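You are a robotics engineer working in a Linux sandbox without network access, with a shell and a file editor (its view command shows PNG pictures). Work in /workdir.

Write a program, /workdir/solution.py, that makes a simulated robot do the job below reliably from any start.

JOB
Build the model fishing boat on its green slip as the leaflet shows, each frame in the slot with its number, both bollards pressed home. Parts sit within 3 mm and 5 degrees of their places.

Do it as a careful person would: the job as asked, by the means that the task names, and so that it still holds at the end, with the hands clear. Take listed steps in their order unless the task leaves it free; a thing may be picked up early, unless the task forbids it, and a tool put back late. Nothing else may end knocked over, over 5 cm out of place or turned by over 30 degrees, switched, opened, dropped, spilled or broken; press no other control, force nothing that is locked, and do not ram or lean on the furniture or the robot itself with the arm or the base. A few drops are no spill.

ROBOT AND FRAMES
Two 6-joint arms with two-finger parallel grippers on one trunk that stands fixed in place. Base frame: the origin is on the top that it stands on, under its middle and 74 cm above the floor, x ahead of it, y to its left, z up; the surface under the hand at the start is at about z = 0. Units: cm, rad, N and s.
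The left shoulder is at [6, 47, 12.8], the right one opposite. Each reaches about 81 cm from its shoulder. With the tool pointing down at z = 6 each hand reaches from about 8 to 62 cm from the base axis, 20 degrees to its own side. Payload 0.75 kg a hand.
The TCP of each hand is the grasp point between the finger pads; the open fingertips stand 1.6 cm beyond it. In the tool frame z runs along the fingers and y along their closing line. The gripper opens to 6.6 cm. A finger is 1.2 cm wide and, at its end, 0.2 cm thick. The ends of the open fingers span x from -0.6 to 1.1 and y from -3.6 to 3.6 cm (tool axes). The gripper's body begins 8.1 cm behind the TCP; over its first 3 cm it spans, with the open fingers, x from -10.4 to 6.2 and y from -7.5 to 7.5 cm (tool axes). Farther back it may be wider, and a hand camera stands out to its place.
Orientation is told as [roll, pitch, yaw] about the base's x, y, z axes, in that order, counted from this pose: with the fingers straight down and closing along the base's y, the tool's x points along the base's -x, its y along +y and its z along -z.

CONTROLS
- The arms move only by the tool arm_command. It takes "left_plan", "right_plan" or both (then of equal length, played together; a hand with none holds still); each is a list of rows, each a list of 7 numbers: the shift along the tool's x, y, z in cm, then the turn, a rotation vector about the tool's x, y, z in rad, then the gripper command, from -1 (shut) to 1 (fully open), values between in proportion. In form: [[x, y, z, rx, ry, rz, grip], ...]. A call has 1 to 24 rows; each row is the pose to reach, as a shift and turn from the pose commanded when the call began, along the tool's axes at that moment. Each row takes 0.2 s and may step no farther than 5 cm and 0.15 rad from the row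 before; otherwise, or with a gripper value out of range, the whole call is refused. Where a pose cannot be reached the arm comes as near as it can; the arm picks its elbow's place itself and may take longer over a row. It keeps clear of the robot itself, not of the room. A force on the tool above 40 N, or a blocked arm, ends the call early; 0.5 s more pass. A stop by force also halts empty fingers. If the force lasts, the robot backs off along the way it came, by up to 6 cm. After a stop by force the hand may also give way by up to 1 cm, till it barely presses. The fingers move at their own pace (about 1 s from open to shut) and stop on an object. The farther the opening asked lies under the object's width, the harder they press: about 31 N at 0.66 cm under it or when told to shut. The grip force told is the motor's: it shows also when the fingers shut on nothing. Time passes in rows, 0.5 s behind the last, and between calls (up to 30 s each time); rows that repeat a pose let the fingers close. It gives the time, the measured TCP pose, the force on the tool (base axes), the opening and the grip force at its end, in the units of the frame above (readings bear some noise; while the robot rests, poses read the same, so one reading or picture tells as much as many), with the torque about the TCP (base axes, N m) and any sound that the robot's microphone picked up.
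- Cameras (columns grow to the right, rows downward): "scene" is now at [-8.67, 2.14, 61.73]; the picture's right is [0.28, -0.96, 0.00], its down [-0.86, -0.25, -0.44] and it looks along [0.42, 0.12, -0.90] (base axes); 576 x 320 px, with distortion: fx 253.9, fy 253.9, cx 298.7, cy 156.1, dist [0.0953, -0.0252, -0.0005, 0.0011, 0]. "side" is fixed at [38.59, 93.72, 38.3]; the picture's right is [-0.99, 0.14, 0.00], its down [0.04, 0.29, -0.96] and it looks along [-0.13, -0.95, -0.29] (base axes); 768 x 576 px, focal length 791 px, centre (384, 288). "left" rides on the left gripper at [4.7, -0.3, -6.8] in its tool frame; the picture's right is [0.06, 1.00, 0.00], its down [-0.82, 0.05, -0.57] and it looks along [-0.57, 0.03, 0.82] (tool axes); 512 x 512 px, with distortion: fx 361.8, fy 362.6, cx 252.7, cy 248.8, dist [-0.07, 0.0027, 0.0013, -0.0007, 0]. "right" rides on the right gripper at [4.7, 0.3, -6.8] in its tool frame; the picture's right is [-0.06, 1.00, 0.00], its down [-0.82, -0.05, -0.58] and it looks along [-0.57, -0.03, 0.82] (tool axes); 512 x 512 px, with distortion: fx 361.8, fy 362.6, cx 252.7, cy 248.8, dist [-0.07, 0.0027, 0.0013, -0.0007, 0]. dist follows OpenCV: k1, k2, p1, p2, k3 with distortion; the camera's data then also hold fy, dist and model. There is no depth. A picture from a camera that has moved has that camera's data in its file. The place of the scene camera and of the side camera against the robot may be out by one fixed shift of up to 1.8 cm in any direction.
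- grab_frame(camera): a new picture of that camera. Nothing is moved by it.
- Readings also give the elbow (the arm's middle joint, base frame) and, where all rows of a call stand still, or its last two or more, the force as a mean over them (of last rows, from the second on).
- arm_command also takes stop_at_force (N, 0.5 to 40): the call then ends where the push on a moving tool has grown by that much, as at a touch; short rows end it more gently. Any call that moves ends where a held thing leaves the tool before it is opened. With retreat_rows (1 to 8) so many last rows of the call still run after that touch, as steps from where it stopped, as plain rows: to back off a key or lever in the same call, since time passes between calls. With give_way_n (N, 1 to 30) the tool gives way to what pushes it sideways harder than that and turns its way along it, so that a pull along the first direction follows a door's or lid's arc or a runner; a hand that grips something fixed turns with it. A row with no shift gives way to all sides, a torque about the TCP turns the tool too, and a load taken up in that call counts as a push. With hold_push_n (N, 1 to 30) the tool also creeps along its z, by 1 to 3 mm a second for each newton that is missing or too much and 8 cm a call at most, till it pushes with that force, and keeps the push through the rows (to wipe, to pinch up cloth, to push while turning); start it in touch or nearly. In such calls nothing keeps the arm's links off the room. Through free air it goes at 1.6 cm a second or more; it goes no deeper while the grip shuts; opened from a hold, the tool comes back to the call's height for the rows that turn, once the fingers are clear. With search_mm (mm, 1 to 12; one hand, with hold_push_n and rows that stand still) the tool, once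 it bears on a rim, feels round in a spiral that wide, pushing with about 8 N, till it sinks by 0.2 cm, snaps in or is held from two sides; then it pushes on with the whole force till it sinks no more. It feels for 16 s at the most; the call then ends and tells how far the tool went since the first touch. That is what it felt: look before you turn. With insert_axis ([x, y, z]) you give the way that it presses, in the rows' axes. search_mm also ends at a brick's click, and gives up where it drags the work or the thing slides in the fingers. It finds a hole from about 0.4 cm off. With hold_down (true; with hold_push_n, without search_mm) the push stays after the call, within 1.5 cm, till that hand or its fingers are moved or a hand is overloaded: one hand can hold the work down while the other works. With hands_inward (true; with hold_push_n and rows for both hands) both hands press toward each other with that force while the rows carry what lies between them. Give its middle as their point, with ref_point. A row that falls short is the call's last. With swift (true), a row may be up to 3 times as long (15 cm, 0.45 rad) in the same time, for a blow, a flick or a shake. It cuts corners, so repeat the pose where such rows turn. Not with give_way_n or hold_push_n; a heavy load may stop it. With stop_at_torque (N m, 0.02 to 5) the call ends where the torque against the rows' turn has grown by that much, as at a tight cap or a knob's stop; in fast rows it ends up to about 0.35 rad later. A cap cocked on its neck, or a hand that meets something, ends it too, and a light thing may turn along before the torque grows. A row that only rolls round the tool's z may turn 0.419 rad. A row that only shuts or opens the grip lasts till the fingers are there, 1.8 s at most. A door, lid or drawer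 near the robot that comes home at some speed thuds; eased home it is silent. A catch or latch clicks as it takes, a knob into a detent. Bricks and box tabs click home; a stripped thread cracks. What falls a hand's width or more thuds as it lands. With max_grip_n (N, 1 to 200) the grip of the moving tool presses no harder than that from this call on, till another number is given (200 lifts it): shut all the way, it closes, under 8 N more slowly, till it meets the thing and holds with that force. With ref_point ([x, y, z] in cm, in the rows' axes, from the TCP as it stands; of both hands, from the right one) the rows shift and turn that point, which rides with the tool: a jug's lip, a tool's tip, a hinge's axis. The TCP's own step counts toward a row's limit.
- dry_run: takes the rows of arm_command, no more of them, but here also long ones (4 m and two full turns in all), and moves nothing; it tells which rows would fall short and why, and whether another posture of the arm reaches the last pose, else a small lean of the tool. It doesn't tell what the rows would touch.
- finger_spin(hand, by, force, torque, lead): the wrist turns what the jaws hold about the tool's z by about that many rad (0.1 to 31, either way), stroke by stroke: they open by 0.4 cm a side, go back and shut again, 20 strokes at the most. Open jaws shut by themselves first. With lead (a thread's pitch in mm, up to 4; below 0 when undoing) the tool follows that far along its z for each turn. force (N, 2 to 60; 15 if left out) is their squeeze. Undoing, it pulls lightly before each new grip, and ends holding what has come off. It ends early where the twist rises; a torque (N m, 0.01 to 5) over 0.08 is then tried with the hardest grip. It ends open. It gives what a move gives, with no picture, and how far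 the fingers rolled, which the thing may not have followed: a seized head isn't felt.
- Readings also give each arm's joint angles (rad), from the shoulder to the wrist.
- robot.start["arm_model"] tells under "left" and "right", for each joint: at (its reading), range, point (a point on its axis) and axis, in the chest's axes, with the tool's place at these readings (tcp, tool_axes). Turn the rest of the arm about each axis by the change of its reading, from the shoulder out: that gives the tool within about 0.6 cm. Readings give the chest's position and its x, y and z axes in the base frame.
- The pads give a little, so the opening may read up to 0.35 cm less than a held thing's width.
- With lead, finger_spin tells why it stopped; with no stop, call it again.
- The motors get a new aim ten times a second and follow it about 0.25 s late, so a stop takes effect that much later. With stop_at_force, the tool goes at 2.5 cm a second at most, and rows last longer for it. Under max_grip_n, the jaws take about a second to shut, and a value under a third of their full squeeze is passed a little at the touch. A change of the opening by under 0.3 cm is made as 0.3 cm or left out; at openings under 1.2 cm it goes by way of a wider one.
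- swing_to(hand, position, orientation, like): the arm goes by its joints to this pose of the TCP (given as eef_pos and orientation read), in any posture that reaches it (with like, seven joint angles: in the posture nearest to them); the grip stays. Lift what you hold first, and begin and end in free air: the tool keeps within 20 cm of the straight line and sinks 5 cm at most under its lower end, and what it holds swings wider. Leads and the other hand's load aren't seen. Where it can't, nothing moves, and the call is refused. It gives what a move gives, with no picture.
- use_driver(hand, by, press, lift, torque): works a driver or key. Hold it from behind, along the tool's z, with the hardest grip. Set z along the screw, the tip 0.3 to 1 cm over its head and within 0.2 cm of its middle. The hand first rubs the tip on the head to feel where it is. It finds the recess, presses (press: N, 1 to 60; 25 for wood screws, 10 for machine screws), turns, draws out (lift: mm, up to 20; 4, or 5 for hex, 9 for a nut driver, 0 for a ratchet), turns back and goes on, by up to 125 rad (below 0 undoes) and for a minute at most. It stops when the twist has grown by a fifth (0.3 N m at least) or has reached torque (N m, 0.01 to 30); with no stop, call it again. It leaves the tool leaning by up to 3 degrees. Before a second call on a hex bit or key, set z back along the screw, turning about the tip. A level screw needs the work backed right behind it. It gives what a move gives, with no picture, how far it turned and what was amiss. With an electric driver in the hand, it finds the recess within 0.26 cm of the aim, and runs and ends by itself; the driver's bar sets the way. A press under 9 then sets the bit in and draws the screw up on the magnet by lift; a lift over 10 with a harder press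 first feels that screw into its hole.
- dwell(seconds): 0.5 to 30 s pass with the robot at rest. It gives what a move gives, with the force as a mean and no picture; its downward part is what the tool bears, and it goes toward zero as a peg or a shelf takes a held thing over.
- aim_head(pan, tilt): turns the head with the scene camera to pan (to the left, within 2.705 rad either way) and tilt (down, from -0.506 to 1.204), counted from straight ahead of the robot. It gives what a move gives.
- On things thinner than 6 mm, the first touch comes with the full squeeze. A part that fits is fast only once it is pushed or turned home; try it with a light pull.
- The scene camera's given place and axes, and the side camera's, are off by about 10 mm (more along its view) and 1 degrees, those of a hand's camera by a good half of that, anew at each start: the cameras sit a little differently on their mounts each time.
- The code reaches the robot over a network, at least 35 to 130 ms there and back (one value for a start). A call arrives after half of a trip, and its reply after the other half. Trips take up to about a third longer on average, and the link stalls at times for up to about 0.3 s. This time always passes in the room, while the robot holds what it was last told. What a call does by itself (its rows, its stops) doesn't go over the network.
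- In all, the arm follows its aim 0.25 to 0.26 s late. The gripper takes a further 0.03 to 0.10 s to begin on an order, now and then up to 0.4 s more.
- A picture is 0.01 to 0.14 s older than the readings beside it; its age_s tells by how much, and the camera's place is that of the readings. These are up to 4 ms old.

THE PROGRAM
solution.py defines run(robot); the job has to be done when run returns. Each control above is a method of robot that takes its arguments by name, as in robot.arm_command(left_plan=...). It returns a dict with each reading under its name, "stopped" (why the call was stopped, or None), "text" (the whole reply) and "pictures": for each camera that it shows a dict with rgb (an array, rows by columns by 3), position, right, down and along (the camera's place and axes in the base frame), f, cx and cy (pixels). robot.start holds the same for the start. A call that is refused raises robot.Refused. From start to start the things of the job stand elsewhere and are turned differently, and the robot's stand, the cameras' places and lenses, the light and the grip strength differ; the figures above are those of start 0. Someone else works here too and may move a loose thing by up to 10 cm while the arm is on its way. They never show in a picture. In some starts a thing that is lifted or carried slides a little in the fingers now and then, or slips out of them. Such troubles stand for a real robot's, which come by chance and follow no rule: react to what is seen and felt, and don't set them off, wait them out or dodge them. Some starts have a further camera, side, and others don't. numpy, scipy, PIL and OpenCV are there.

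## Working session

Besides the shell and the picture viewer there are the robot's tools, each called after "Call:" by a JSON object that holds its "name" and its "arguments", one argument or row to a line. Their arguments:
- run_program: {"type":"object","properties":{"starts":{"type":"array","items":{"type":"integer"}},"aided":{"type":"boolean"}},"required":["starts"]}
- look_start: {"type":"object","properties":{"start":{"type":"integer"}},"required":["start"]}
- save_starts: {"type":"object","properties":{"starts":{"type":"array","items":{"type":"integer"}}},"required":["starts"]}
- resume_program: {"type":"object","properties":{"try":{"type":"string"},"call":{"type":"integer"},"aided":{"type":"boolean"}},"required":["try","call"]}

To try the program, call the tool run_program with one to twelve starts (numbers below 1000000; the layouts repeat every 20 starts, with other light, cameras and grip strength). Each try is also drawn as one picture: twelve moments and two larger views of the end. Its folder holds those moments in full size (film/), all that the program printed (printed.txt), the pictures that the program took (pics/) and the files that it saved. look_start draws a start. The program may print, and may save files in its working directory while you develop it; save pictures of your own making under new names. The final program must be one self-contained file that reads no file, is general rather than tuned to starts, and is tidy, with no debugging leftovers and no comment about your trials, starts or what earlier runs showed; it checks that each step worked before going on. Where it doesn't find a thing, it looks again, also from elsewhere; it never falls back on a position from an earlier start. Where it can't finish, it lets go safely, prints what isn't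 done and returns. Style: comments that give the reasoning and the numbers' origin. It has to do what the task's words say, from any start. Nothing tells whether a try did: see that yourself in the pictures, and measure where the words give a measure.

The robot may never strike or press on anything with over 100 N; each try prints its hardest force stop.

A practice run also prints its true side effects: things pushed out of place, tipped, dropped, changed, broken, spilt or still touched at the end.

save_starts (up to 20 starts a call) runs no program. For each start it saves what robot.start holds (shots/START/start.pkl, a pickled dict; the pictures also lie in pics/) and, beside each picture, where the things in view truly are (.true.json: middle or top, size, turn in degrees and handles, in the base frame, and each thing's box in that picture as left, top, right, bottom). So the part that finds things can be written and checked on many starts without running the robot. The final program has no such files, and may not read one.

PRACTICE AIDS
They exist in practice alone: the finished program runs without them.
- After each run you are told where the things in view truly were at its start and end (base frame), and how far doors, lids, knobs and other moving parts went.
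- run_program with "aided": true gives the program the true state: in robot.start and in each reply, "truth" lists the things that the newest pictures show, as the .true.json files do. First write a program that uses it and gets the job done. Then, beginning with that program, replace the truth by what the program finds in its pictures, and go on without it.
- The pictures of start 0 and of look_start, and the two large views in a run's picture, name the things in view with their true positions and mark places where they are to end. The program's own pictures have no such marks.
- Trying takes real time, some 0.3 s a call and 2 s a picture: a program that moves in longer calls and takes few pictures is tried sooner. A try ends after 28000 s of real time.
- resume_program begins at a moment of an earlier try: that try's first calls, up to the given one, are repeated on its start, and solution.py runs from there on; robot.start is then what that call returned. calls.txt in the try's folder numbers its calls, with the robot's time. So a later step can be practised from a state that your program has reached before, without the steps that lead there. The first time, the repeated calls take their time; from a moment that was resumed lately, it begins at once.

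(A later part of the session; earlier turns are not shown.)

```bash
cd /workdir && cat src/kin.py src/kit.py
```

```text
import numpy as np
from scipy.spatial.transform import Rotation as Rot

debug = print

# ---- Geometry ----

EX, EY, EZ = np.eye(3)


def unit(v):
    v = np.asarray(v, float)
    return v / np.linalg.norm(v)


def skew(v):
    return np.array([[0, -v[2], v[1]], [v[2], 0, -v[0]], [-v[1], v[0], 0]])


def rot(w):
    angle = np.linalg.norm(w)
    if angle < 1e-12:
        return np.eye(3)
    K = skew(w) / angle
    return np.eye(3) + np.sin(angle) * K + (1 - np.cos(angle)) * K @ K


def rotvec(T):
    return Rot.from_matrix(T[..., :3, :3]).as_rotvec()


def pose(p=(0, 0, 0), R=None):
    T = np.eye(4)
    T[:3, 3] = p
    if R is not None:
        T[:3, :3] = R
    return T


def inv(T):
    return np.linalg.inv(T)


def apply(T, P):
    """A point or many points, moved by one pose or by each of many."""
    P = np.asarray(P, float)
    return P @ T[..., :3, :3].swapaxes(-1, -2) + (T[..., None, :3, 3] if P.ndim > 1 else T[..., :3, 3])


def axes(z, y):
    """The rotation with this z axis whose y axis is nearest to y."""
    z = unit(z)
    y = unit(np.asarray(y, float) - z * np.dot(y, z))
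    return np.column_stack([np.cross(y, z), y, z])


def nudge(step):
    return pose(step[:3], rot(step[3:]))


def difference(A, B):
    """The shift and turn, in A's axes, that lead from pose A to pose B."""
    D = inv(A) @ B
    return np.r_[D[:3, 3], rotvec(D)]


def adjoint(T):
    """Maps a small shift and turn in T's axes to the same motion about the origin."""
    A = np.zeros((6, 6))
    A[:3, :3] = A[3:, 3:] = T[:3, :3]
    A[:3, 3:] = skew(T[:3, 3]) @ T[:3, :3]
    return A


# ---- The arms' kinematics ----
# Lengths and joint ranges are those of robot.start["arm_model"]. The upper arm is cranked by CRANK rad.

UPPER_ARM, CRANK, FOREARM, HAND = 30.585, 0.1963, 30.0, 19.98
HANDS = ('left', 'right')
SHOULDER = {'left': np.array([6, 47, 12.82]), 'right': np.array([6, -47, 12.82])}
SENSE = {'left': -1.0, 'right': 1.0}
LOWEST = np.array([-3.05, -1.81, CRANK + 0.15, -3.05, 0.2, -3.05])
HIGHEST = np.array([3.05, 1.22, 3.0, 3.05, 2.15, 3.05])
TIP = np.array([0.29, 0, 1.6])                       # the middle of the fingertips' ends, in the tool's frame
WIDEST = 6.6


def other(hand):
    return HANDS[hand == 'left']


def links(hand, q):
    """The frame of each of the six joints and of the tool, for one or many rows of joint angles."""
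    q = np.asarray(q, float)
    s = SENSE[hand]
    angles = q * (s, 1, 1, s, 1, s) + (0, CRANK, -CRANK, 0, 0, 0)
    T = pose(SHOULDER[hand])
    frames = []
    for k, length in enumerate((0, 0, UPPER_ARM, FOREARM, 0, 0)):
        i, j = (0, 1) if k in (0, 3, 5) else (2, 0)
        step = np.broadcast_to(pose((0, 0, length)), q.shape[:-1] + (4, 4)).copy()
        step[..., i, i] = step[..., j, j] = np.cos(angles[..., k])
        step[..., j, i] = np.sin(angles[..., k])
        step[..., i, j] = -step[..., j, i]
        T = T @ step
        frames.append(T)
    return frames + [T @ pose((0, 0, HAND))]


def fk(hand, q):
    return links(hand, q)[-1]


def joint_twists(hand, q):
    """The tool's motion about the base's origin for a radian of each joint, as columns."""
    frames = np.array(links(hand, q)[:6])
    about = np.array([T[:3, 2] * SENSE[hand] if k in (0, 3, 5) else T[:3, 1] for k, T in enumerate(frames)])
    return np.vstack([np.cross(frames[:, :3, 3], about).T, about.T])


def ik(hand, T):
    """Joint angles (elbow up, wrist bent forward) for one or many tool poses, or as near as the arm stretches."""
    s = SENSE[hand]
    x, y, z = np.moveaxis(T[..., :3, 3] - T[..., :3, 2] * HAND - SHOULDER[hand], -1, 0)
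    d = np.sqrt(x * x + y * y + z * z).clip(1, UPPER_ARM + FOREARM - 1e-6)
    bearing, lean = np.arctan2(y, x), np.arctan2(np.hypot(x, y), z)
    a = np.arccos((UPPER_ARM ** 2 + d * d - FOREARM ** 2) / (2 * UPPER_ARM * d))
    b = np.arccos((FOREARM ** 2 + d * d - UPPER_ARM ** 2) / (2 * FOREARM * d))
    forearm = Rot.from_euler('ZY', np.stack([bearing, lean + b], -1).reshape(-1, 2)).as_matrix()
    M = forearm.reshape(d.shape + (3, 3)).swapaxes(-1, -2) @ T[..., :3, :3]
    return np.stack([s * bearing, lean - a - CRANK, a + b + CRANK, s * np.arctan2(M[..., 1, 2], M[..., 0, 2]),
                     np.arccos(M[..., 2, 2].clip(-1, 1)), s * np.arctan2(M[..., 2, 1], -M[..., 2, 0])], -1)


def slack(q):
    """About how far (rad) an arm is from its stops, from a straight elbow or wrist, and from a wrist over its foot."""
    out = UPPER_ARM * np.sin(q[..., 1] + CRANK) + FOREARM * np.sin(q[..., 1] + q[..., 2])
    return np.minimum(np.minimum(q - LOWEST, HIGHEST - q).min(-1), (out - 8) / 20)


def joints(reply, hand):
    """The six joint angles; the third of the seven that are told is always zero.

    They are told in steps of 1.5 mrad, but the tool's place to 0.1 mm, so that is used to refine them."""
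    q = np.delete(np.array(reply[hand + '_joint angles'], float), 2)
    J, place = joint_twists(hand, q), fk(hand, q)[:3, 3]
    J = J[:3] - skew(place) @ J[3:]
    return q + J.T @ np.linalg.solve(J @ J.T + (0.01 / 0.0005) ** 2 * np.eye(3), reply[hand + '_eef_pos'] - place)
from mesh import *

# ---- The kit ----
# All sizes were measured by fitting these shapes to hand-camera pictures of the kit (to about 0.02 cm).
# Places are in the board's frame: origin on the table under the slip's middle, x toward the leaflet, y aft.
# A part's origin is the middle of its underside, with its axes as it sits in the finished boat.

BOARD_TOP, BLOCK_TOP, KEEL_HEIGHT, FRAME_HEIGHT, DECK_THICK = 0.9, 4.7, 5.8, 5.2, 0.4
FLATS = (((10.5, 0), (31.95, 83.95), BOARD_TOP), ((0, 0), (8.94, 35.92), 2.87))     # the board and the slip
TABS = ((-8.8, 2.0), (8.8, 3.0))                              # y and length
SLOT_Y = {n: -11.0 + 4.4 * (n - 1) for n in range(1, 7)}
RACK_ORDER = (1, 6, 4, 2, 5, 3)
NOTCH_X = 2.6
PAD_Y, SOCKET_Y = (-13.0, 14.0), {'tall mast': -9.2, 'short mast': 10.8}
PLINTH_Y, PEG_Y, COAMING_Y = 5.4, 0.2, -4.6
HOLDER_Y = {'tall mast': -22.5, 'short mast': -27.5, 'bollard 1': -32.5, 'bollard 2': -37.5}
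MAST_LENGTH = {'tall mast': 12.5, 'short mast': 9.0}
# A frame's half width, and the power of the superellipse that its side follows from a flat foot up.
FRAME_SHAPE = {1: (2.69, 1.23), 2: (4.3, 1.7), 3: (5.1, 2.4), 4: (5.4, 3.2), 5: (4.9, 2.2), 6: (4.1, 1.5)}


def slip_mesh():
    """The green slip, which lies loose on the board, with the two blocks that take the keel's tabs."""
    middle, size, top = FLATS[1]
    m = Mesh().box(*middle, *size, BOARD_TOP, top, 'slip')
    for y, length in TABS:
        m.socket(0, y, rect(2.2, length + 1.41), rect(0.54, length + 0.05), top, BLOCK_TOP, 'block')
    return m


def board_mesh():
    """The board with its racks and holders."""
    middle, size, top = FLATS[0]
    m = Mesh().box(*middle, *size, 0, top, 'board')
    for side in (-1, 1):
        for y, length in TABS:
            m.box(23.3 + side * 0.64, y, 0.69, length + 1, BOARD_TOP, 2.3, 'board')
        for k in range(6):
            m.box(-2.5 + 5.2 * k + side * 0.648, 33.5, 0.69, 4.39, BOARD_TOP, 2.3, 'board')
        for y in (20.8, 24.4):
            m.box(12.5 + side * 6.5, y, 0.8, 1.6, BOARD_TOP, 1.8, 'board')
        m.box(13.7, side * 8.5, 5.0, 0.8, BOARD_TOP, 1.8, 'board')
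        m.box(11.5, -24.5 + side, 2.4, 0.78, BOARD_TOP, 1.5, 'board')
        m.box(20.5, -34.5 + side * 1.6, 3.2, 0.78, BOARD_TOP, 1.5, 'board')
    for name, y in HOLDER_Y.items():
        half, hole, top = (0.99, 0.445, 2.7) if name in MAST_LENGTH else (0.89, 0.34, 1.7)
        m.socket(2, y, square(half), circle(hole), BOARD_TOP, top, 'board')
    return m


def keel_mesh():
    top = KEEL_HEIGHT
    side = [(14, 0), (14, 3.2), (17, 4.6), (17, 6.95), (16.85, 7.15), (15.95, 7.15), (15.8, 6.95), (15.8, top)]
    for y in sorted(SLOT_Y.values(), reverse=True):
        side += [(y + a, z) for a, z in mirrored([(0.41, top), (0.275, top - 0.2), (0.275, 3.2)])]
    side += [(-15.8, top), (-15.8, 6.95), (-15.95, 7.15), (-17.05, 7.15), (-17.2, 6.95), (-17.06, 6.0),
             (-16.37, 3.33), (-14.7, 0.87), (-12.2, 0)]
    for y, length in TABS:
        side += [(y - a, z) for a, z in mirrored([(length / 2, 0), (length / 2, -1.6)])]
    m = Mesh().prism(side, 0, -0.25, 0.25, 'ply').lead_in(0, 0.9, 0.5, 26.2, 0, 'ply')
    for y, length in TABS:
        m.lead_in(0, y, 0.5, length, -1.6, 'ply')
    for n, y in SLOT_Y.items():
        m.prism(circle(0.63) + (y, 1.8), 0, -0.26, 0.26, f'dot {n}')
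    return m


def frame_mesh(n):
    width, power = FRAME_SHAPE[n]
    top, foot = FRAME_HEIGHT, 0.9
    half = [(0.26, 2.6), (0.26, 0.2), (0.4, 0)]
    half += [(foot + (width - foot) * (1 - (1 - z / top) ** power) ** (1 / power), z)
             for z in (0, 0.1, 0.4, 0.9, 1.6, 2.4, 3.3, 4.2, top)]
    if n > 1:
        half += [(NOTCH_X + a, z) for a, z in mirrored([(0.54, top), (0.43, top - 0.2), (0.43, 4.37)])]
    m = Mesh().prism(mirrored(half), 1, -0.25, 0.25, 'ply')
    return m.prism(circle(0.64) + (0, 3.9), 1, -0.26, 0.26, f'dot {n}')


def deck_mesh():
    half = [(0.283, -15.77), (0.283, -16.8), (0.72, -16.8), (3.1, -11), (4.6, -6.6), (5.4, -2.2), (5.6, 2.2),
            (5.2, 6.6), (4.4, 11), (3.7, 14), (2.7, 16.8), (0.283, 16.8), (0.283, 15.77)]
    z = DECK_THICK
    m = Mesh().prism(mirrored(half), 2, 0, z, 'deck')
    for y in PAD_Y:
        m.socket(0, y, square(0.795), circle(0.31), z, 1.2, 'redwood')
    for y in SOCKET_Y.values():
        m.socket(0, y, circle(0.795), circle(0.4), z, 1.8, 'redwood')
    m.stack(0, PLINTH_Y, [(rect(4.12, 5.32), z), (rect(4.12, 5.32), 0.9), (rect(3.76, 4.96), 1.1)], 'redwood')
    m.turned(0, PEG_Y, [(0.485, z), (0.485, 1.5), (0.35, 1.7)], 'redwood')
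    return m.socket(0, COAMING_Y, rect(3.99, 4.39), rect(3.2, 3.6), z, 1.7, 'redwood')


def wheelhouse_mesh():
    m = Mesh().socket(0, 0, rect(4.8, 6), rect(4.19, 5.39), 0, 4.2, 'white')
    for side in (-1, 1):
        for y in (-1.7, 0, 1.7):
            m.prism(rect(1.19, 1.09) + (y, 3.05), 0, side * 2.39, side * 2.41, 'glass')
        for x in (-1, 1):
            m.prism(rect(1.49, 1.09) + (x, 3.05), 1, side * 2.99, side * 3.01, 'glass')
    return m


def lid_mesh(plate, plug, paint):
    levels = [(rect(*plug) - 0.15 * np.sign(rect(1, 1)), 0), (rect(*plug), 0.2), (rect(*plug), 0.8)]
    return Mesh().box(0, 0, *plate, 0.8, 1.2, paint).stack(0, 0, levels, 'spar')


def mast_mesh(length, tip):
    profile = [(0.27, 0), (0.39, 0.2), (0.39, 0.6 * length), (0.305, length - 1.58), (0.27, length - 0.1), (0.19, length)]
    return Mesh().turned(0, 0, profile, ['spar', 'spar', 'spar', tip, tip])


def finger_mesh(side):
    """A finger in the tool's frame with the gripper shut; each section is z, then x and y of its corners."""
    sections = [(1.6, -0.21, 0.78, 0.78, 0, 0.13), (-2.47, -1.7, 1.72, 1.59, 0.404, 1.94),
                (-3.46, -2.08, 2.2, 1.95, 0.513, 2.24), (-4.7, -2.55, 2.66, 2.71, 0.639, 2.32),
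                (-5.4, -1.61, 1.83, 1.83, 0.6, 2.33), (-7.0, -1.61, 1.83, 1.83, 0.6, 2.33)]
    m = Mesh().loft([[(back, side * inner, z), (front, side * inner, z), (corner, side * outer, z),
                      (back, side * outer, z)] for z, back, front, corner, inner, outer in sections], 'robot')
    return m.box(0.1, side * 3.0, 3.8, 2.4, -7.0, -4.4, 'unknown', sure=False)


# The rest of an arm as boxes: the link that carries each (6 is the tool), its middle, size and pitch.
ARM_BOXES = [(6, (0.1, 0, -8.2), (4.6, 14.2, 3.0), 0), (6, (-0.4, 0, -12.8), (5.0, 4.4, 6.4), 0),
             (6, (5.2, 0, -7.8), (1.6, 1.6, 1.6), -0.6), (6, (-7.7, 0, -11.4), (4.8, 4.8, 3.0), 0.44),
             (6, (-4.2, 0, -12.4), (3.4, 2.4, 2.4), 0), (4, (0.3, 0, 2.2), (6.6, 5.4, 8.0), 0),
             (3, (0, 0, -5.0), (4.4, 6.0, 12.0), 0), (2, (0, 0, 9.0), (5.0, 7.0, 24.0), 0),
             (1, (0, 0, 15.0), (8.0, 9.0, 32.0), 0)]


def box_mesh(size, paint, sure=False):
    return Mesh().box(0, 0, size[0], size[1], -size[2] / 2, size[2] / 2, paint, sure=sure).done()


def make_meshes():
    meshes = {'board': board_mesh(), 'slip': slip_mesh(), 'keel': keel_mesh(), 'deck': deck_mesh(),
              'wheelhouse': wheelhouse_mesh(),
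              'hatch': lid_mesh((4.38, 4.78), (3.15, 3.55), 'hatch'), 'roof': lid_mesh((5.4, 6.6), (4.14, 5.35), 'roof'),
              'funnel': Mesh().turned(0, 0, [(0.975, 0), (0.975, 4.62), (1, 4.63), (1, 5.7), (0.9, 5.8)],
                                      ['ochre', 'black', 'black', 'black']),
              'tall mast': mast_mesh(12.5, 'white'), 'short mast': mast_mesh(9.0, 'black'),
              'finger +': finger_mesh(1), 'finger -': finger_mesh(-1),
              'table': Mesh().box(9, -1.5, 84, 135, -1, 0, 'table', sure=False),
              'post': Mesh().turned(0, 0, [(7, 0), (7, 9), (3.5, 13), (3.5, 60)], 'unknown', sure=False),
              'foot': Mesh().turned(0, 0, [(10.5, 0), (10.5, 2), (7.5, 2.5), (7.5, 16)], 'unknown', sure=False),
              # The leaflet leans back by 30 degrees; its foot varies by 2 cm, so its edges are not used.
              'leaflet': Mesh().prism([(28.5, 0), (44.5, 28), (48, 0)], 1, -20, 21, 'unknown', sure=False)}
    for n in SLOT_Y:
        meshes[f'frame {n}'] = frame_mesh(n)
    for n in (1, 2):
        meshes[f'stringer {n}'] = Mesh().box(0, 0, 0.8, 20.4, 0, 0.8, 'walnut')
        meshes[f'bollard {n}'] = Mesh().turned(0, 0, [(0.19, 0), (0.285, 0.18), (0.285, 0.69), (0.53, 0.69), (0.53, 1.8),
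                                                      (0.67, 1.8), (0.67, 2.02), (0.5, 2.19)], 'black')
    return {name: mesh.done() for name, mesh in meshes.items()}


MESHES = make_meshes()
ARM_MESHES = [(link, box_mesh(size, 'robot'), pose(middle, rot(EY * pitch))) for link, middle, size, pitch in ARM_BOXES]

STAND = [('post', pose())] + [('foot', pose(SHOULDER[hand] * (1, 1, 0))) for hand in HANDS]     # in the base frame


def racked():
    """Where the board's racks, rests and holders keep the parts that have one."""
    across = rot(EZ * np.pi / 2)
    places = {'keel': pose((23.3, 0, 2.7)), 'deck': pose((13.7, 0, 1.8))}
    places.update({name: pose((2, HOLDER_Y[name], BOARD_TOP)) for name in MAST_LENGTH})
    places.update({f'frame {n}': pose((-2.5 + 5.2 * k, 33.5, BOARD_TOP), across) for k, n in enumerate(RACK_ORDER)})
    places.update({f'stringer {n}': pose((12.5, y, 1.8), across) for n, y in ((1, 20.8), (2, 24.4))})
    return places
```

```bash
cd /workdir && cat src/sight.py src/find.py
```

```text
import cv2
from mesh import *


THIRD = np.full(3, 1 / 3, np.float32)


class Picture:
    def __init__(self, data):
        self.rgb = data['rgb']
        self.soft = cv2.GaussianBlur(self.rgb.astype(np.float32), (0, 0), 0.7)
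        self.logs = {}
        self.f = np.array([data['f'], data.get('fy', data['f'])])
        self.c = np.array([data['cx'], data['cy']])
        self.dist = np.array(data.get('dist', np.zeros(5)), float)
        self.size = np.array(self.rgb.shape[1::-1])
        self.told = pose(data['position'], Rot.from_matrix(
            np.column_stack([data['right'], data['down'], data['along']])).as_matrix())
        self.span = np.abs(self.rays(np.array([[0, 0], self.size]))[:, :2]).max(0)

    def project(self, Q):
        depth = Q[..., 2].clip(1e-3)
        x, y = Q[..., 0] / depth, Q[..., 1] / depth
        k1, k2, p1, p2, k3 = self.dist.tolist()
        r2 = (x * x + y * y).clip(max=3)
        s = 1 + r2 * (k1 + r2 * (k2 + r2 * k3))
        return np.stack([x * s + 2 * p1 * x * y + p2 * (r2 + 2 * x * x),
                         y * s + 2 * p2 * x * y + p1 * (r2 + 2 * y * y)], -1) * self.f + self.c

    def blurred(self, scale):
        if scale not in self.logs:
            self.logs[scale] = np.log(cv2.GaussianBlur(self.soft, (0, 0), 0.45 * scale) + 12)
        return self.logs[scale]

    def rays(self, uv):
        flat = (np.asarray(uv, float).reshape(-1, 1, 2) - self.c) / self.f
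        return np.insert(cv2.undistortPoints(flat, np.eye(3), self.dist)[:, 0], 2, 1, axis=1)


class View:
    """The meshes as one camera sees them."""

    def __init__(self, picture, camera, bodies):
        self.picture, self.camera = picture, camera
        to_camera = inv(camera)
        self.names, tris, paints, ups, owners, edges, ends, owner = [], [], [], [], [], [], [], []
        self.walls = np.array([[1, 0, picture.span[0]], [-1, 0, picture.span[0]],
                               [0, 1, picture.span[1]], [0, -1, picture.span[1]]])
        self.walls /= np.linalg.norm(self.walls, axis=1, keepdims=True)
        for name, mesh, T in bodies:
            C = to_camera @ T
            if (self.walls @ apply(C, mesh.centre)).min() < -mesh.radius:
                continue
            V = apply(C, mesh.V)
            front = ((mesh.N @ C[:3, :3].T) * V[mesh.F[:, 0]]).sum(1) < 0
            a, b = front[mesh.E[:, 2]], front[mesh.E[:, 3]]
            E = mesh.E[(a != b) | (a & b & mesh.sharp), :2]
            tris.append(V[mesh.F[front]])
            paints.append(mesh.paint[front])
            ups.append(mesh.N[front] @ T[2, :3])
            owners.append(np.full(front.sum(), len(self.names)))
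            edges.append(V[E])
            ends.append(E)
            owner.append(np.full(len(E), len(self.names)))
            self.names.append(name)
        tris = np.concatenate(tris)
        keep = (tris @ self.walls.T).max(1).min(1) > 0
        self.tris, self.paint, self.up, self.tri_owner = tris[keep], *(np.concatenate(x)[keep] for x in (paints, ups, owners))
        self.edges, self.ends, self.edge_owner = map(np.concatenate, (edges, ends, owner))
        a, b, c = self.tris.transpose(1, 0, 2)
        self.sides = np.stack([np.cross(b, a), np.cross(c, b), np.cross(a, c)], 1)
        self.volume = (self.sides[:, 0] * c).sum(1)
        flat = self.tris[..., :2] / self.tris[..., 2:].clip(1e-3)
        self.lo, self.hi = flat.min(1).astype(np.float32), flat.max(1).astype(np.float32)

    def cast(self, rays, shifts=(0,), margin=0.0):
        """Depth and face of the first hit of each ray, for each of a few small shifts of the rays."""
        x, y = rays[:, :1].astype(np.float32), rays[:, 1:2].astype(np.float32)
        lo, hi = self.lo - np.float32(margin), self.hi + np.float32(margin)
        i, f = np.nonzero((x > lo[:, 0]) & (x < hi[:, 0]) & (y > lo[:, 1]) & (y < hi[:, 1]))
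        out = []
        for shift in shifts:
            w = np.einsum('nij,nj->ni', self.sides[f], (rays + shift)[i])
            hit = w.min(1) >= 0
            z = self.volume[f[hit]] / w[hit].sum(1).clip(1e-12)
            order = np.argsort(-z)
            depth, face = np.full(len(rays), 1e3), np.full(len(rays), -1)
            depth[i[hit][order]], face[i[hit][order]] = z[order], f[hit][order]
            out.append((depth, face))
        return out

    def shade(self, face):
        return LOG_COLOUR[self.paint[face]] + np.log(0.5 + 0.5 * self.up[face].clip(-0.4, 1))[:, None]

    def sample_of(self, owners, gap):
        """At most some 300 samples of these bodies."""
        S = self.sample(4, gap, owners)
        return pick(S, slice(None, None, len(S['P']) // 300 + 1))

    def sample(self, spacing, gap=2.0, owners=None):
        """Points on the visible edges, with what the model expects on either side."""
        pic = self.picture
        A, B = self.edges[:, 0], self.edges[:, 1]
        da, db = A @ self.walls.T - 0.02, B @ self.walls.T - 0.02
        cut = da / np.where(da == db, 1, da - db)
        t0, t1 = np.where(da < 0, cut, 0).max(1), np.where(db < 0, cut, 1).min(1)
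        wanted = True if owners is None else np.isin(self.edge_owner, owners)
        e = np.flatnonzero(wanted & (t1 > t0) & ~((da < 0) & (db < 0)).any(1))
        A, B, t0, t1 = A[e], B[e], t0[e], t1[e]
        P0, P1 = A + (B - A) * t0[:, None], A + (B - A) * t1[:, None]
        length = np.linalg.norm(P0[:, :2] / P0[:, 2:] - P1[:, :2] / P1[:, 2:], axis=1) * pic.f[0]
        count = np.diff(np.round(np.r_[0, np.cumsum(length / spacing)])).astype(int)
        k = np.repeat(np.arange(len(e)), count)
        s = (np.arange(len(k)) - (np.cumsum(count) - count)[k] + 0.5) / count[k]
        s = s * P0[k, 2] / (s * P0[k, 2] + (1 - s) * P1[k, 2])
        t = t0[k] + (t1 - t0)[k] * s
        along = (B - A)[k]
        Q = A[k] + along * t[:, None]
        uv = pic.project(Q)
        ok = (uv > 4).all(1) & (uv < pic.size - 5).all(1) & (Q[:, 2] > 1.5)
        k, t, along, Q, uv = k[ok], t[ok], along[ok], Q[ok], uv[ok]
        motion = np.stack([pic.project(Q + 1e-3 * axis) - uv for axis in np.eye(3)], 2) * 1e3
        normal = np.einsum('nij,nj->ni', motion, along)[:, ::-1] * (1, -1)
        normal /= np.linalg.norm(normal, axis=1, keepdims=True).clip(1e-9)
        step = np.insert(normal * gap / pic.f, 2, 0, axis=1)
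        (depth, _), (z0, f0), (z1, f1) = self.cast(Q / Q[:, 2:], (0, -step, step), 1.25 * gap / pic.f[0])
        owner = self.edge_owner[e[k]]
        hidden = (depth < Q[:, 2] - 0.04)
        for z, f in ((z0, f0), (z1, f1)):
            hidden |= (z < Q[:, 2] - 0.6) & (self.tri_owner[f] != owner)
        unknown = (f0 < 0) | (f1 < 0) | (self.paint[f0] == PAINT['unknown']) | (self.paint[f1] == PAINT['unknown'])
        expect = np.where(unknown[:, None], 0, self.shade(f1) - self.shade(f0))
        blank = ~unknown & (np.abs(expect).max(1) < 0.03) & (np.abs(z1 - z0) < 0.4) & (np.abs(self.up[f0]) > 0.9)
        # Between two dark things, gloss decides which looks lighter.
        dark = np.r_[np.isin(self.paint, (PAINT['robot'], PAINT['black'])), False]
        blank |= dark[f0] & dark[f1]
        ok = ~hidden & ~blank
        pull = np.einsum('nij,ni->nj', motion, normal) @ self.camera[:3, :3].T
        P = apply(self.camera, Q)
        return dict(uv=uv[ok], normal=normal[ok], expect=expect[ok], owner=owner[ok], P=P[ok], unknown=unknown[ok],
                    twist=np.hstack([pull, np.cross(P, pull)])[ok], ends=self.ends[e[k]][ok], t=t[ok])


def likeness(step, expect, unknown):
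    """How well a step in log colour across an edge agrees with the step that the model expects."""
    light, want_light = step @ THIRD, expect @ THIRD
    tint, want_tint = step - light[..., None], expect - want_light[..., None]
    tinted = np.linalg.norm(want_tint, axis=-1)
    by_tint = np.einsum('...c,...c', tint, 2.0 * want_tint / tinted.clip(0.2)[..., None])
    by_tint = np.where(unknown, np.sqrt(np.einsum('...c,...c', tint, tint)), by_tint)
    trust = ((np.abs(want_light) - 0.1) / 0.4).clip(0, 1)
    by_light = np.maximum(light * (np.sign(want_light) * (0.7 + 0.3 * trust)), np.abs(light) * (0.7 * (1 - trust)))
    return (by_tint + by_light * (1 - 0.6 * (tinted / 0.4).clip(0, 1))).clip(0)


def agreement(picture, camera, S, twists, scale):
    """Share of the sampled edges that the picture shows, for each of many motions of the samples."""
    centre = S['P'].mean(0)
    turn = Rot.from_rotvec(twists[:, 3:]).as_matrix()
    shift = centre + twists[:, :3] + np.cross(twists[:, 3:], centre) - camera[:3, 3]
    Q = (S['P'] - centre) @ (turn.transpose(0, 2, 1) @ camera[:3, :3]) + (shift @ camera[:3, :3])[:, None]
    uv = picture.project(Q.astype(np.float32)).astype(np.float32)
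    across = (S['normal'] * scale).astype(np.float32)
    a, b = (cv2.remap(picture.blurred(scale), uv + k * across, None, cv2.INTER_LINEAR, borderMode=cv2.BORDER_REPLICATE)
            for k in (-1, 1))
    expect = S['expect'].astype(np.float32)
    s = likeness(b - a, expect, S['unknown'])
    full = 0.1 + 0.3 * np.linalg.norm(expect, axis=1)
    return (s / (s + full)) @ full / full.sum()


def search(picture, camera, samples, spread, rng, count=600):
    """The motion spread @ u (u about standard normal) that lays the samples best on the picture's edges.

    samples(scale) gives the edge samples for a blur of that many pixels; the blur shrinks with the swarm."""
    S = samples(2)
    if len(S['P']) < 6:
        return np.zeros(spread.shape[1])
    pixels = np.linalg.svd(S['twist'] @ spread / np.sqrt(len(S['P'])), full_matrices=False)
    size, ways = pixels[1], pixels[2]
    swarm = rng.standard_normal((2 * count, len(size))) * 1.3
    swarm[0] = 0
    for scale in (8, 6, 4, 3, 2, 1.5):
        if scale > max(size[0], 2):
            continue
        S = max(samples(scale), S, key=lambda one: len(one['P']) >= 6)
        score = agreement(picture, camera, S, swarm @ ways @ spread.T, scale) - 0.002 * (swarm ** 2).sum(1)
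        best = swarm[np.argsort(-score)[:count // 20]]
        swarm = np.repeat(best, 20, axis=0)
        jitter = rng.standard_normal(swarm.shape) * np.minimum(0.4 * scale / size.clip(1e-6), 0.5)
        jitter[::20] = 0
        swarm += jitter
    return best[0] @ ways


def pick(S, keep):
    return {key: value[keep] for key, value in S.items()}


def edge_profiles(picture, S, reach):
    """How much the picture looks like each sample's edge at each offset along its normal."""
    d = np.arange(-reach - 2, reach + 3, dtype=np.float32)
    n = S['normal'].astype(np.float32)
    line = S['uv'].astype(np.float32)[:, None] + n[:, None] * d[:, None]
    side = (n[:, ::-1] * np.float32((1.5, -1.5)))[:, None]
    I = sum(cv2.remap(picture.soft, line + k * side, None, cv2.INTER_LINEAR, borderMode=cv2.BORDER_REPLICATE)
            for k in (-1, 0, 1)) / 3
    level = (I[:, 4:] + I[:, :-4]) / 2 + 12
    G = (I[:, 3:-1] - I[:, 1:-3]) / level
    strength = likeness(G, S['expect'][:, None], S['unknown'][:, None])
    raw = strength * level.mean(2)
    mid, before, after = raw[:, 1:-1], raw[:, :-2], raw[:, 2:]
    peak = (mid > before) & (mid >= after)
    where = d[3:-3] + 0.5 * (before - after) / np.minimum(before + after - 2 * mid, -1e-6) * peak
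    s = strength[:, 1:-1]
    return where, np.where(peak, s * s / (s * s + 0.08 ** 2), 0)


def match(where, score, offset, width):
    """The likeliest edge near each predicted offset, and its weight."""
    fit = score * np.exp(-0.5 * ((where - offset[:, None]) / np.reshape(width, (-1, 1))) ** 2)
    k = fit.argmax(1)
    rows = np.arange(len(k))
    best = fit[rows, k]
    return where[rows, k], best * best / (fit.sum(1) + 1e-6)
from belief import *

# ---- Finding parts that may lie anywhere ----

CELL, SPAN, WAYS = 0.2, 24, 16        # the ground's grid (cm), its half width, and the number of edge directions
LEVEL = 0.5                           # edges are taken to lie at a multiple of this height
PLACES = np.stack(np.meshgrid(np.arange(-20, 40, 2.0), np.arange(-62, 63, 2.0), [0.5]), -1).reshape(-1, 3)
SHADE = np.float32([0.925, 0.985, 1.09])      # in the shade, blue falls off more than red
QUARTER = pose(R=rot(EZ * np.pi / 2))


def kind(name):
    return name.rstrip(' 123456').split()[-1]


def is_round(name):
    return kind(name) in ('funnel', 'bollard', 'mast')


def floor(xy):
    """The height of the ground at these places: the table's, the board's or the slip's."""
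    height = np.zeros(xy.shape[:-1])
    for middle, size, top in FLATS:
        height[(np.abs(xy - middle) < np.array(size) / 2).all(-1)] = top
    return height


def grounded(mesh, up):
    """The pose of a mesh that touches the ground at the origin with this direction of its own pointing up."""
    R = axes(up, EX if abs(up[1]) > 0.7 else EY).T
    return pose(-np.r_[(R @ mesh.centre)[:2], (mesh.V @ R[2]).min()], R)


def resting(name):
    """The poses in which a part can lie on level ground at the origin, but for a turn about the vertical."""
    ups = dict(keel=(EX, -EX), frame=(EY,), stringer=(EZ,), deck=(EZ, -EZ), wheelhouse=(EZ, -EZ, EX, EY), hatch=(EZ, -EZ),
               roof=(EZ, -EZ), funnel=(EZ, -EZ, EX), bollard=((1, 0, 0.1), -EZ), mast=(EX,))[kind(name)]
    return [grounded(MESHES[name], up) for up in ups]


def like_paint(logs, paint):
    """How much (0 to 1) log colours look like a paint in more or less light.

    Tints hold to about 0.04, except that gloss washes a strong colour out toward the lamp's white."""
    own = LOG_COLOUR[paint] - LOG_COLOUR[PAINT['white']]
    own = (own - (own @ THIRD)[..., None]).astype(np.float32)
    d = logs - LOG_COLOUR[paint].astype(np.float32)
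    light = d @ THIRD
    tint = d - light[..., None] * SHADE
    tint = tint - own * ((tint * own).sum(-1) / ((own * own).sum(-1) + 0.1)).clip(-0.3, 0.1)[..., None]
    return np.exp(-0.5 * ((tint * tint).sum(-1) / 0.08 ** 2 + (light / np.where(light > 0, 0.5, 1.2)) ** 2))


def faces(view):
    """The face that every fourth pixel of a view shows, or -1."""
    pixels = np.stack(np.meshgrid(*(np.arange(2, n, 4) for n in view.picture.size)), -1)
    return view.cast(view.picture.rays(pixels))[0][1].reshape(pixels.shape[:2])


class Colours:
    """A picture's log colours as they would be in standard light, taken from the board and the table in it."""

    def __init__(self, picture, view):
        face = faces(view)
        ground = [k for k, name in enumerate(view.names) if name in ('table', 'board', 'slip')]
        bare = np.isin(view.tri_owner[face], ground) & (face >= 0)
        level = bare & (view.up[face] > 0.9)
        excess = (picture.blurred(1)[2::4, 2::4] - LOG_COLOUR[view.paint[face]])[level]
        self.logs = picture.blurred(1) - np.float32(np.median(excess, 0) if len(excess) > 200 else -0.15)
        self.bare = cv2.resize(cv2.erode(np.uint8(bare), np.ones((2, 2))), picture.size.tolist())

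    def share(self, view, name):
        """How much the pixels that should show a part have its colours."""
        k = view.names.index(name)
        corners = view.picture.project(view.tris[view.tri_owner == k].reshape(-1, 3)).clip(0, view.picture.size - 1)
        pixels = np.stack(np.meshgrid(*np.linspace(corners.min(0), corners.max(0), 40).T), -1).astype(np.float32)
        face = view.cast(view.picture.rays(pixels))[0][1].reshape(40, 40)
        mine = (view.tri_owner[face] == k) & (face >= 0)
        logs = cv2.remap(self.logs, pixels, None, cv2.INTER_LINEAR)
        return like_paint(logs[mine], view.paint[face[mine]]).mean() if mine.any() else 0


class Ground:
    """A picture laid flat on the ground, in which parts are sought by their colours and their outlines from above."""

    def __init__(self, belief, picture, hand):
        self.belief, self.picture, self.hand = belief, picture, hand
        self.camera = camera = belief.camera(hand)
        sight = camera[:3, :3] @ (0, -0.15, 1)
        centre = camera[:3, 3] - sight * camera[2, 3] / min(sight[2], -0.5)
        self.xy = centre[:2] + np.stack(np.meshgrid(*[np.arange(-SPAN, SPAN, CELL)] * 2, indexing='ij'), -1)
        self.floor = floor(self.xy)
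        self.colours = Colours(picture, View(picture, camera, belief.bodies(hand)))
        self.flats, self.maps = {}, {}

    def flat(self, level):
        """The colours that the cells have if they lie this high above the ground, their slopes, and which are in sight."""
        if level not in self.flats:
            Q = apply(inv(self.camera), np.dstack([self.xy, self.floor + level * LEVEL]))
            uv = self.picture.project(Q).astype(np.float32)
            logs = cv2.remap(self.colours.logs, uv, None, cv2.INTER_LINEAR)
            seen = cv2.erode(cv2.remap(self.colours.bare, uv, None, cv2.INTER_NEAREST), np.ones((3, 3))) > 0
            seen &= ((self.xy > PLACES[0, :2]) & (self.xy < PLACES[-1, :2])).all(-1)
            self.flats[level] = logs, 3 * np.array(np.gradient(cv2.GaussianBlur(logs, (0, 0), 0.8), axis=(0, 1))), seen
        return self.flats[level]

    def edges(self, level, way, expect):
        """How much each cell looks like an edge at this height, facing this way, with this step in colour."""
        if (level, way, expect) not in self.maps:
            _, (dx, dy), seen = self.flat(level)
            c, s = np.float32([np.cos(way * 2 * np.pi / WAYS), np.sin(way * 2 * np.pi / WAYS)])
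            want = np.float32(expect)
            across, along = likeness(c * dx + s * dy, want, False), np.abs((c * dy - s * dx) @ THIRD)
            score = (across / (across + along + 0.1 + 0.4 * np.linalg.norm(want))).astype(np.float32)
            self.maps[level, way, expect] = np.where(seen, score, np.float32(0.1))
        return self.maps[level, way, expect]

    def patches(self, level, paints):
        """How much more each cell looks like one of these paints than like bare wood."""
        if (level, paints) not in self.maps:
            logs, _, seen = self.flat(level)
            mine, wood = (np.max([like_paint(logs, p) for p in ps], 0) for ps in (paints, (PAINT['table'], PAINT['board'])))
            self.maps[level, paints] = np.where(seen, mine / (mine + wood + 0.1), 0.1).astype(np.float32)
        return self.maps[level, paints]

    def outline(self, name, rest):
        """Points on a resting part's edges as seen from straight above, their directions and steps in colour."""
        mesh = MESHES[name]
        view = View(self.picture, pose((0, 0, 20 + 2 * mesh.radius), rot(EX * np.pi)),
                    [(name, mesh, rest), ('ground', box_mesh((200, 200, 1), 'board'), pose((0, 0, -0.5)))])
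        S = view.sample(2, owners=[0])
        contrast = np.linalg.norm(S['expect'], axis=1)
        S = pick(S, contrast > min(0.4 * contrast.max(), 0.1))
        S = pick(S, slice(None, None, len(S['P']) // 50 + 1))
        # An edge is the same from either side, so all are taken from light to dark.
        sense = np.where(S['expect'].sum(1) > 0, -1, 1)[:, None]
        normal = S['normal'] * sense
        return S['P'], np.arctan2(-normal[:, 1], normal[:, 0]), list(map(tuple, (S['expect'] * sense * 4).round() / 4))

    def mean(self, points, maps):
        """For each cell, the mean of the maps at these offsets from it."""
        n, pad = len(self.xy), int(np.abs(points[:, :2]).max() / CELL) + 2
        total = np.zeros((n + 2 * pad, n + 2 * pad), np.float32)
        for (i, j), one in zip(pad - np.round(points[:, :2] / CELL).astype(int), maps):
            total[i:i + n, j:j + n] += one
        return total[pad:-pad, pad:-pad] / len(points)

    def guesses(self, name):
        """The poses at which a part fits best, best first, each with its score."""
        found, mesh = [], MESHES[name]
        # Points inside a part show one of its paints from whichever side it is seen.
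        inside = cloud(mesh, 0.3)
        inside = 0.85 * inside[::len(inside) // 30 + 1] + 0.15 * mesh.centre
        for rest in resting(name):
            P, facing, expect = self.outline(name, rest)
            body = apply(rest, inside)
            paints = tuple(np.unique(mesh.paint[mesh.N @ rest[2, :3] > (0.9 if name in ('roof', 'hatch') else -1)]))
            patches = [self.patches(level, paints) for level in np.round(body[:, 2] / LEVEL).astype(int)]
            upright = abs(rest[2, 2]) > 0.9
            whole = 0.01 if upright and is_round(name) else np.pi if upright and name not in ('keel', 'deck') else 2 * np.pi
            levels = np.round(P[:, 2] / LEVEL).astype(int)
            best, turn = np.zeros(self.floor.shape), np.zeros(self.floor.shape)
            for yaw in np.arange(0, whole, min(1.5 * CELL / np.linalg.norm(P[:, :2], axis=1).max(), 0.2)):
                R = rot(EZ * yaw)
                ways = np.round((facing + yaw) * WAYS / (2 * np.pi)).astype(int) % WAYS
                score = self.mean(P @ R.T, map(self.edges, levels, ways, expect)) * self.mean(body @ R.T, patches)
                turn[score > best] = yaw
                best = np.maximum(best, score)
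            for _ in range(3):
                i, j = np.unravel_index(best.argmax(), best.shape)
                found.append((best[i, j], pose((*self.xy[i, j], self.floor[i, j]), rot(EZ * turn[i, j])) @ rest))
                best[max(i - 6, 0):i + 7, max(j - 6, 0):j + 7] = 0
        self.maps = {}
        return sorted(found, key=lambda guess: -guess[0])

    def find(self, name, hints=()):
        """Places where the part seems to be, best first: the merit (0 to 1) and the pose of each.

        The best guesses and the hints are fitted to the picture, and judged by their edges and their colours."""
        guesses, fitted, found = self.guesses(name), [], []
        tries = [(T, 0.3) for score, T in guesses[:5] if score > max(0.07, 0.5 * guesses[0][0])]
        tries += list(hints)
        if name in ('hatch', 'roof', 'wheelhouse'):
            tries += [(T @ QUARTER, shift) for T, shift in tries[:1] + list(hints) if abs(T[2, 2]) > 0.7]
        for T, shift in tries:
            twin = self.belief.copy()
            twin.place(name, T, (shift, shift, 0.3), (0.12, 0.12, 0.12))
            share, count = twin.fit(self.picture, self.hand).get(name, (0, 0))
            if count >= 8:
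                merit = share * self.colours.share(twin.view(self.picture, self.hand), name)
                fitted.append((merit, twin.pose(name), twin.middle(name)))
                debug('     ', name, 'edge %.2f/%d merit %.2f' % (share, count, merit), T[2, :3].round(1), twin.middle(name).round(1))
        for merit, T, middle in sorted(fitted, key=lambda one: -one[0]):
            if all(np.linalg.norm(middle - apply(known, MESHES[name].centre)) > 1.2 or T[:3, 2] @ known[:3, 2] < 0.75
                   for _, known in found):
                found.append((merit, T))
        return found
```

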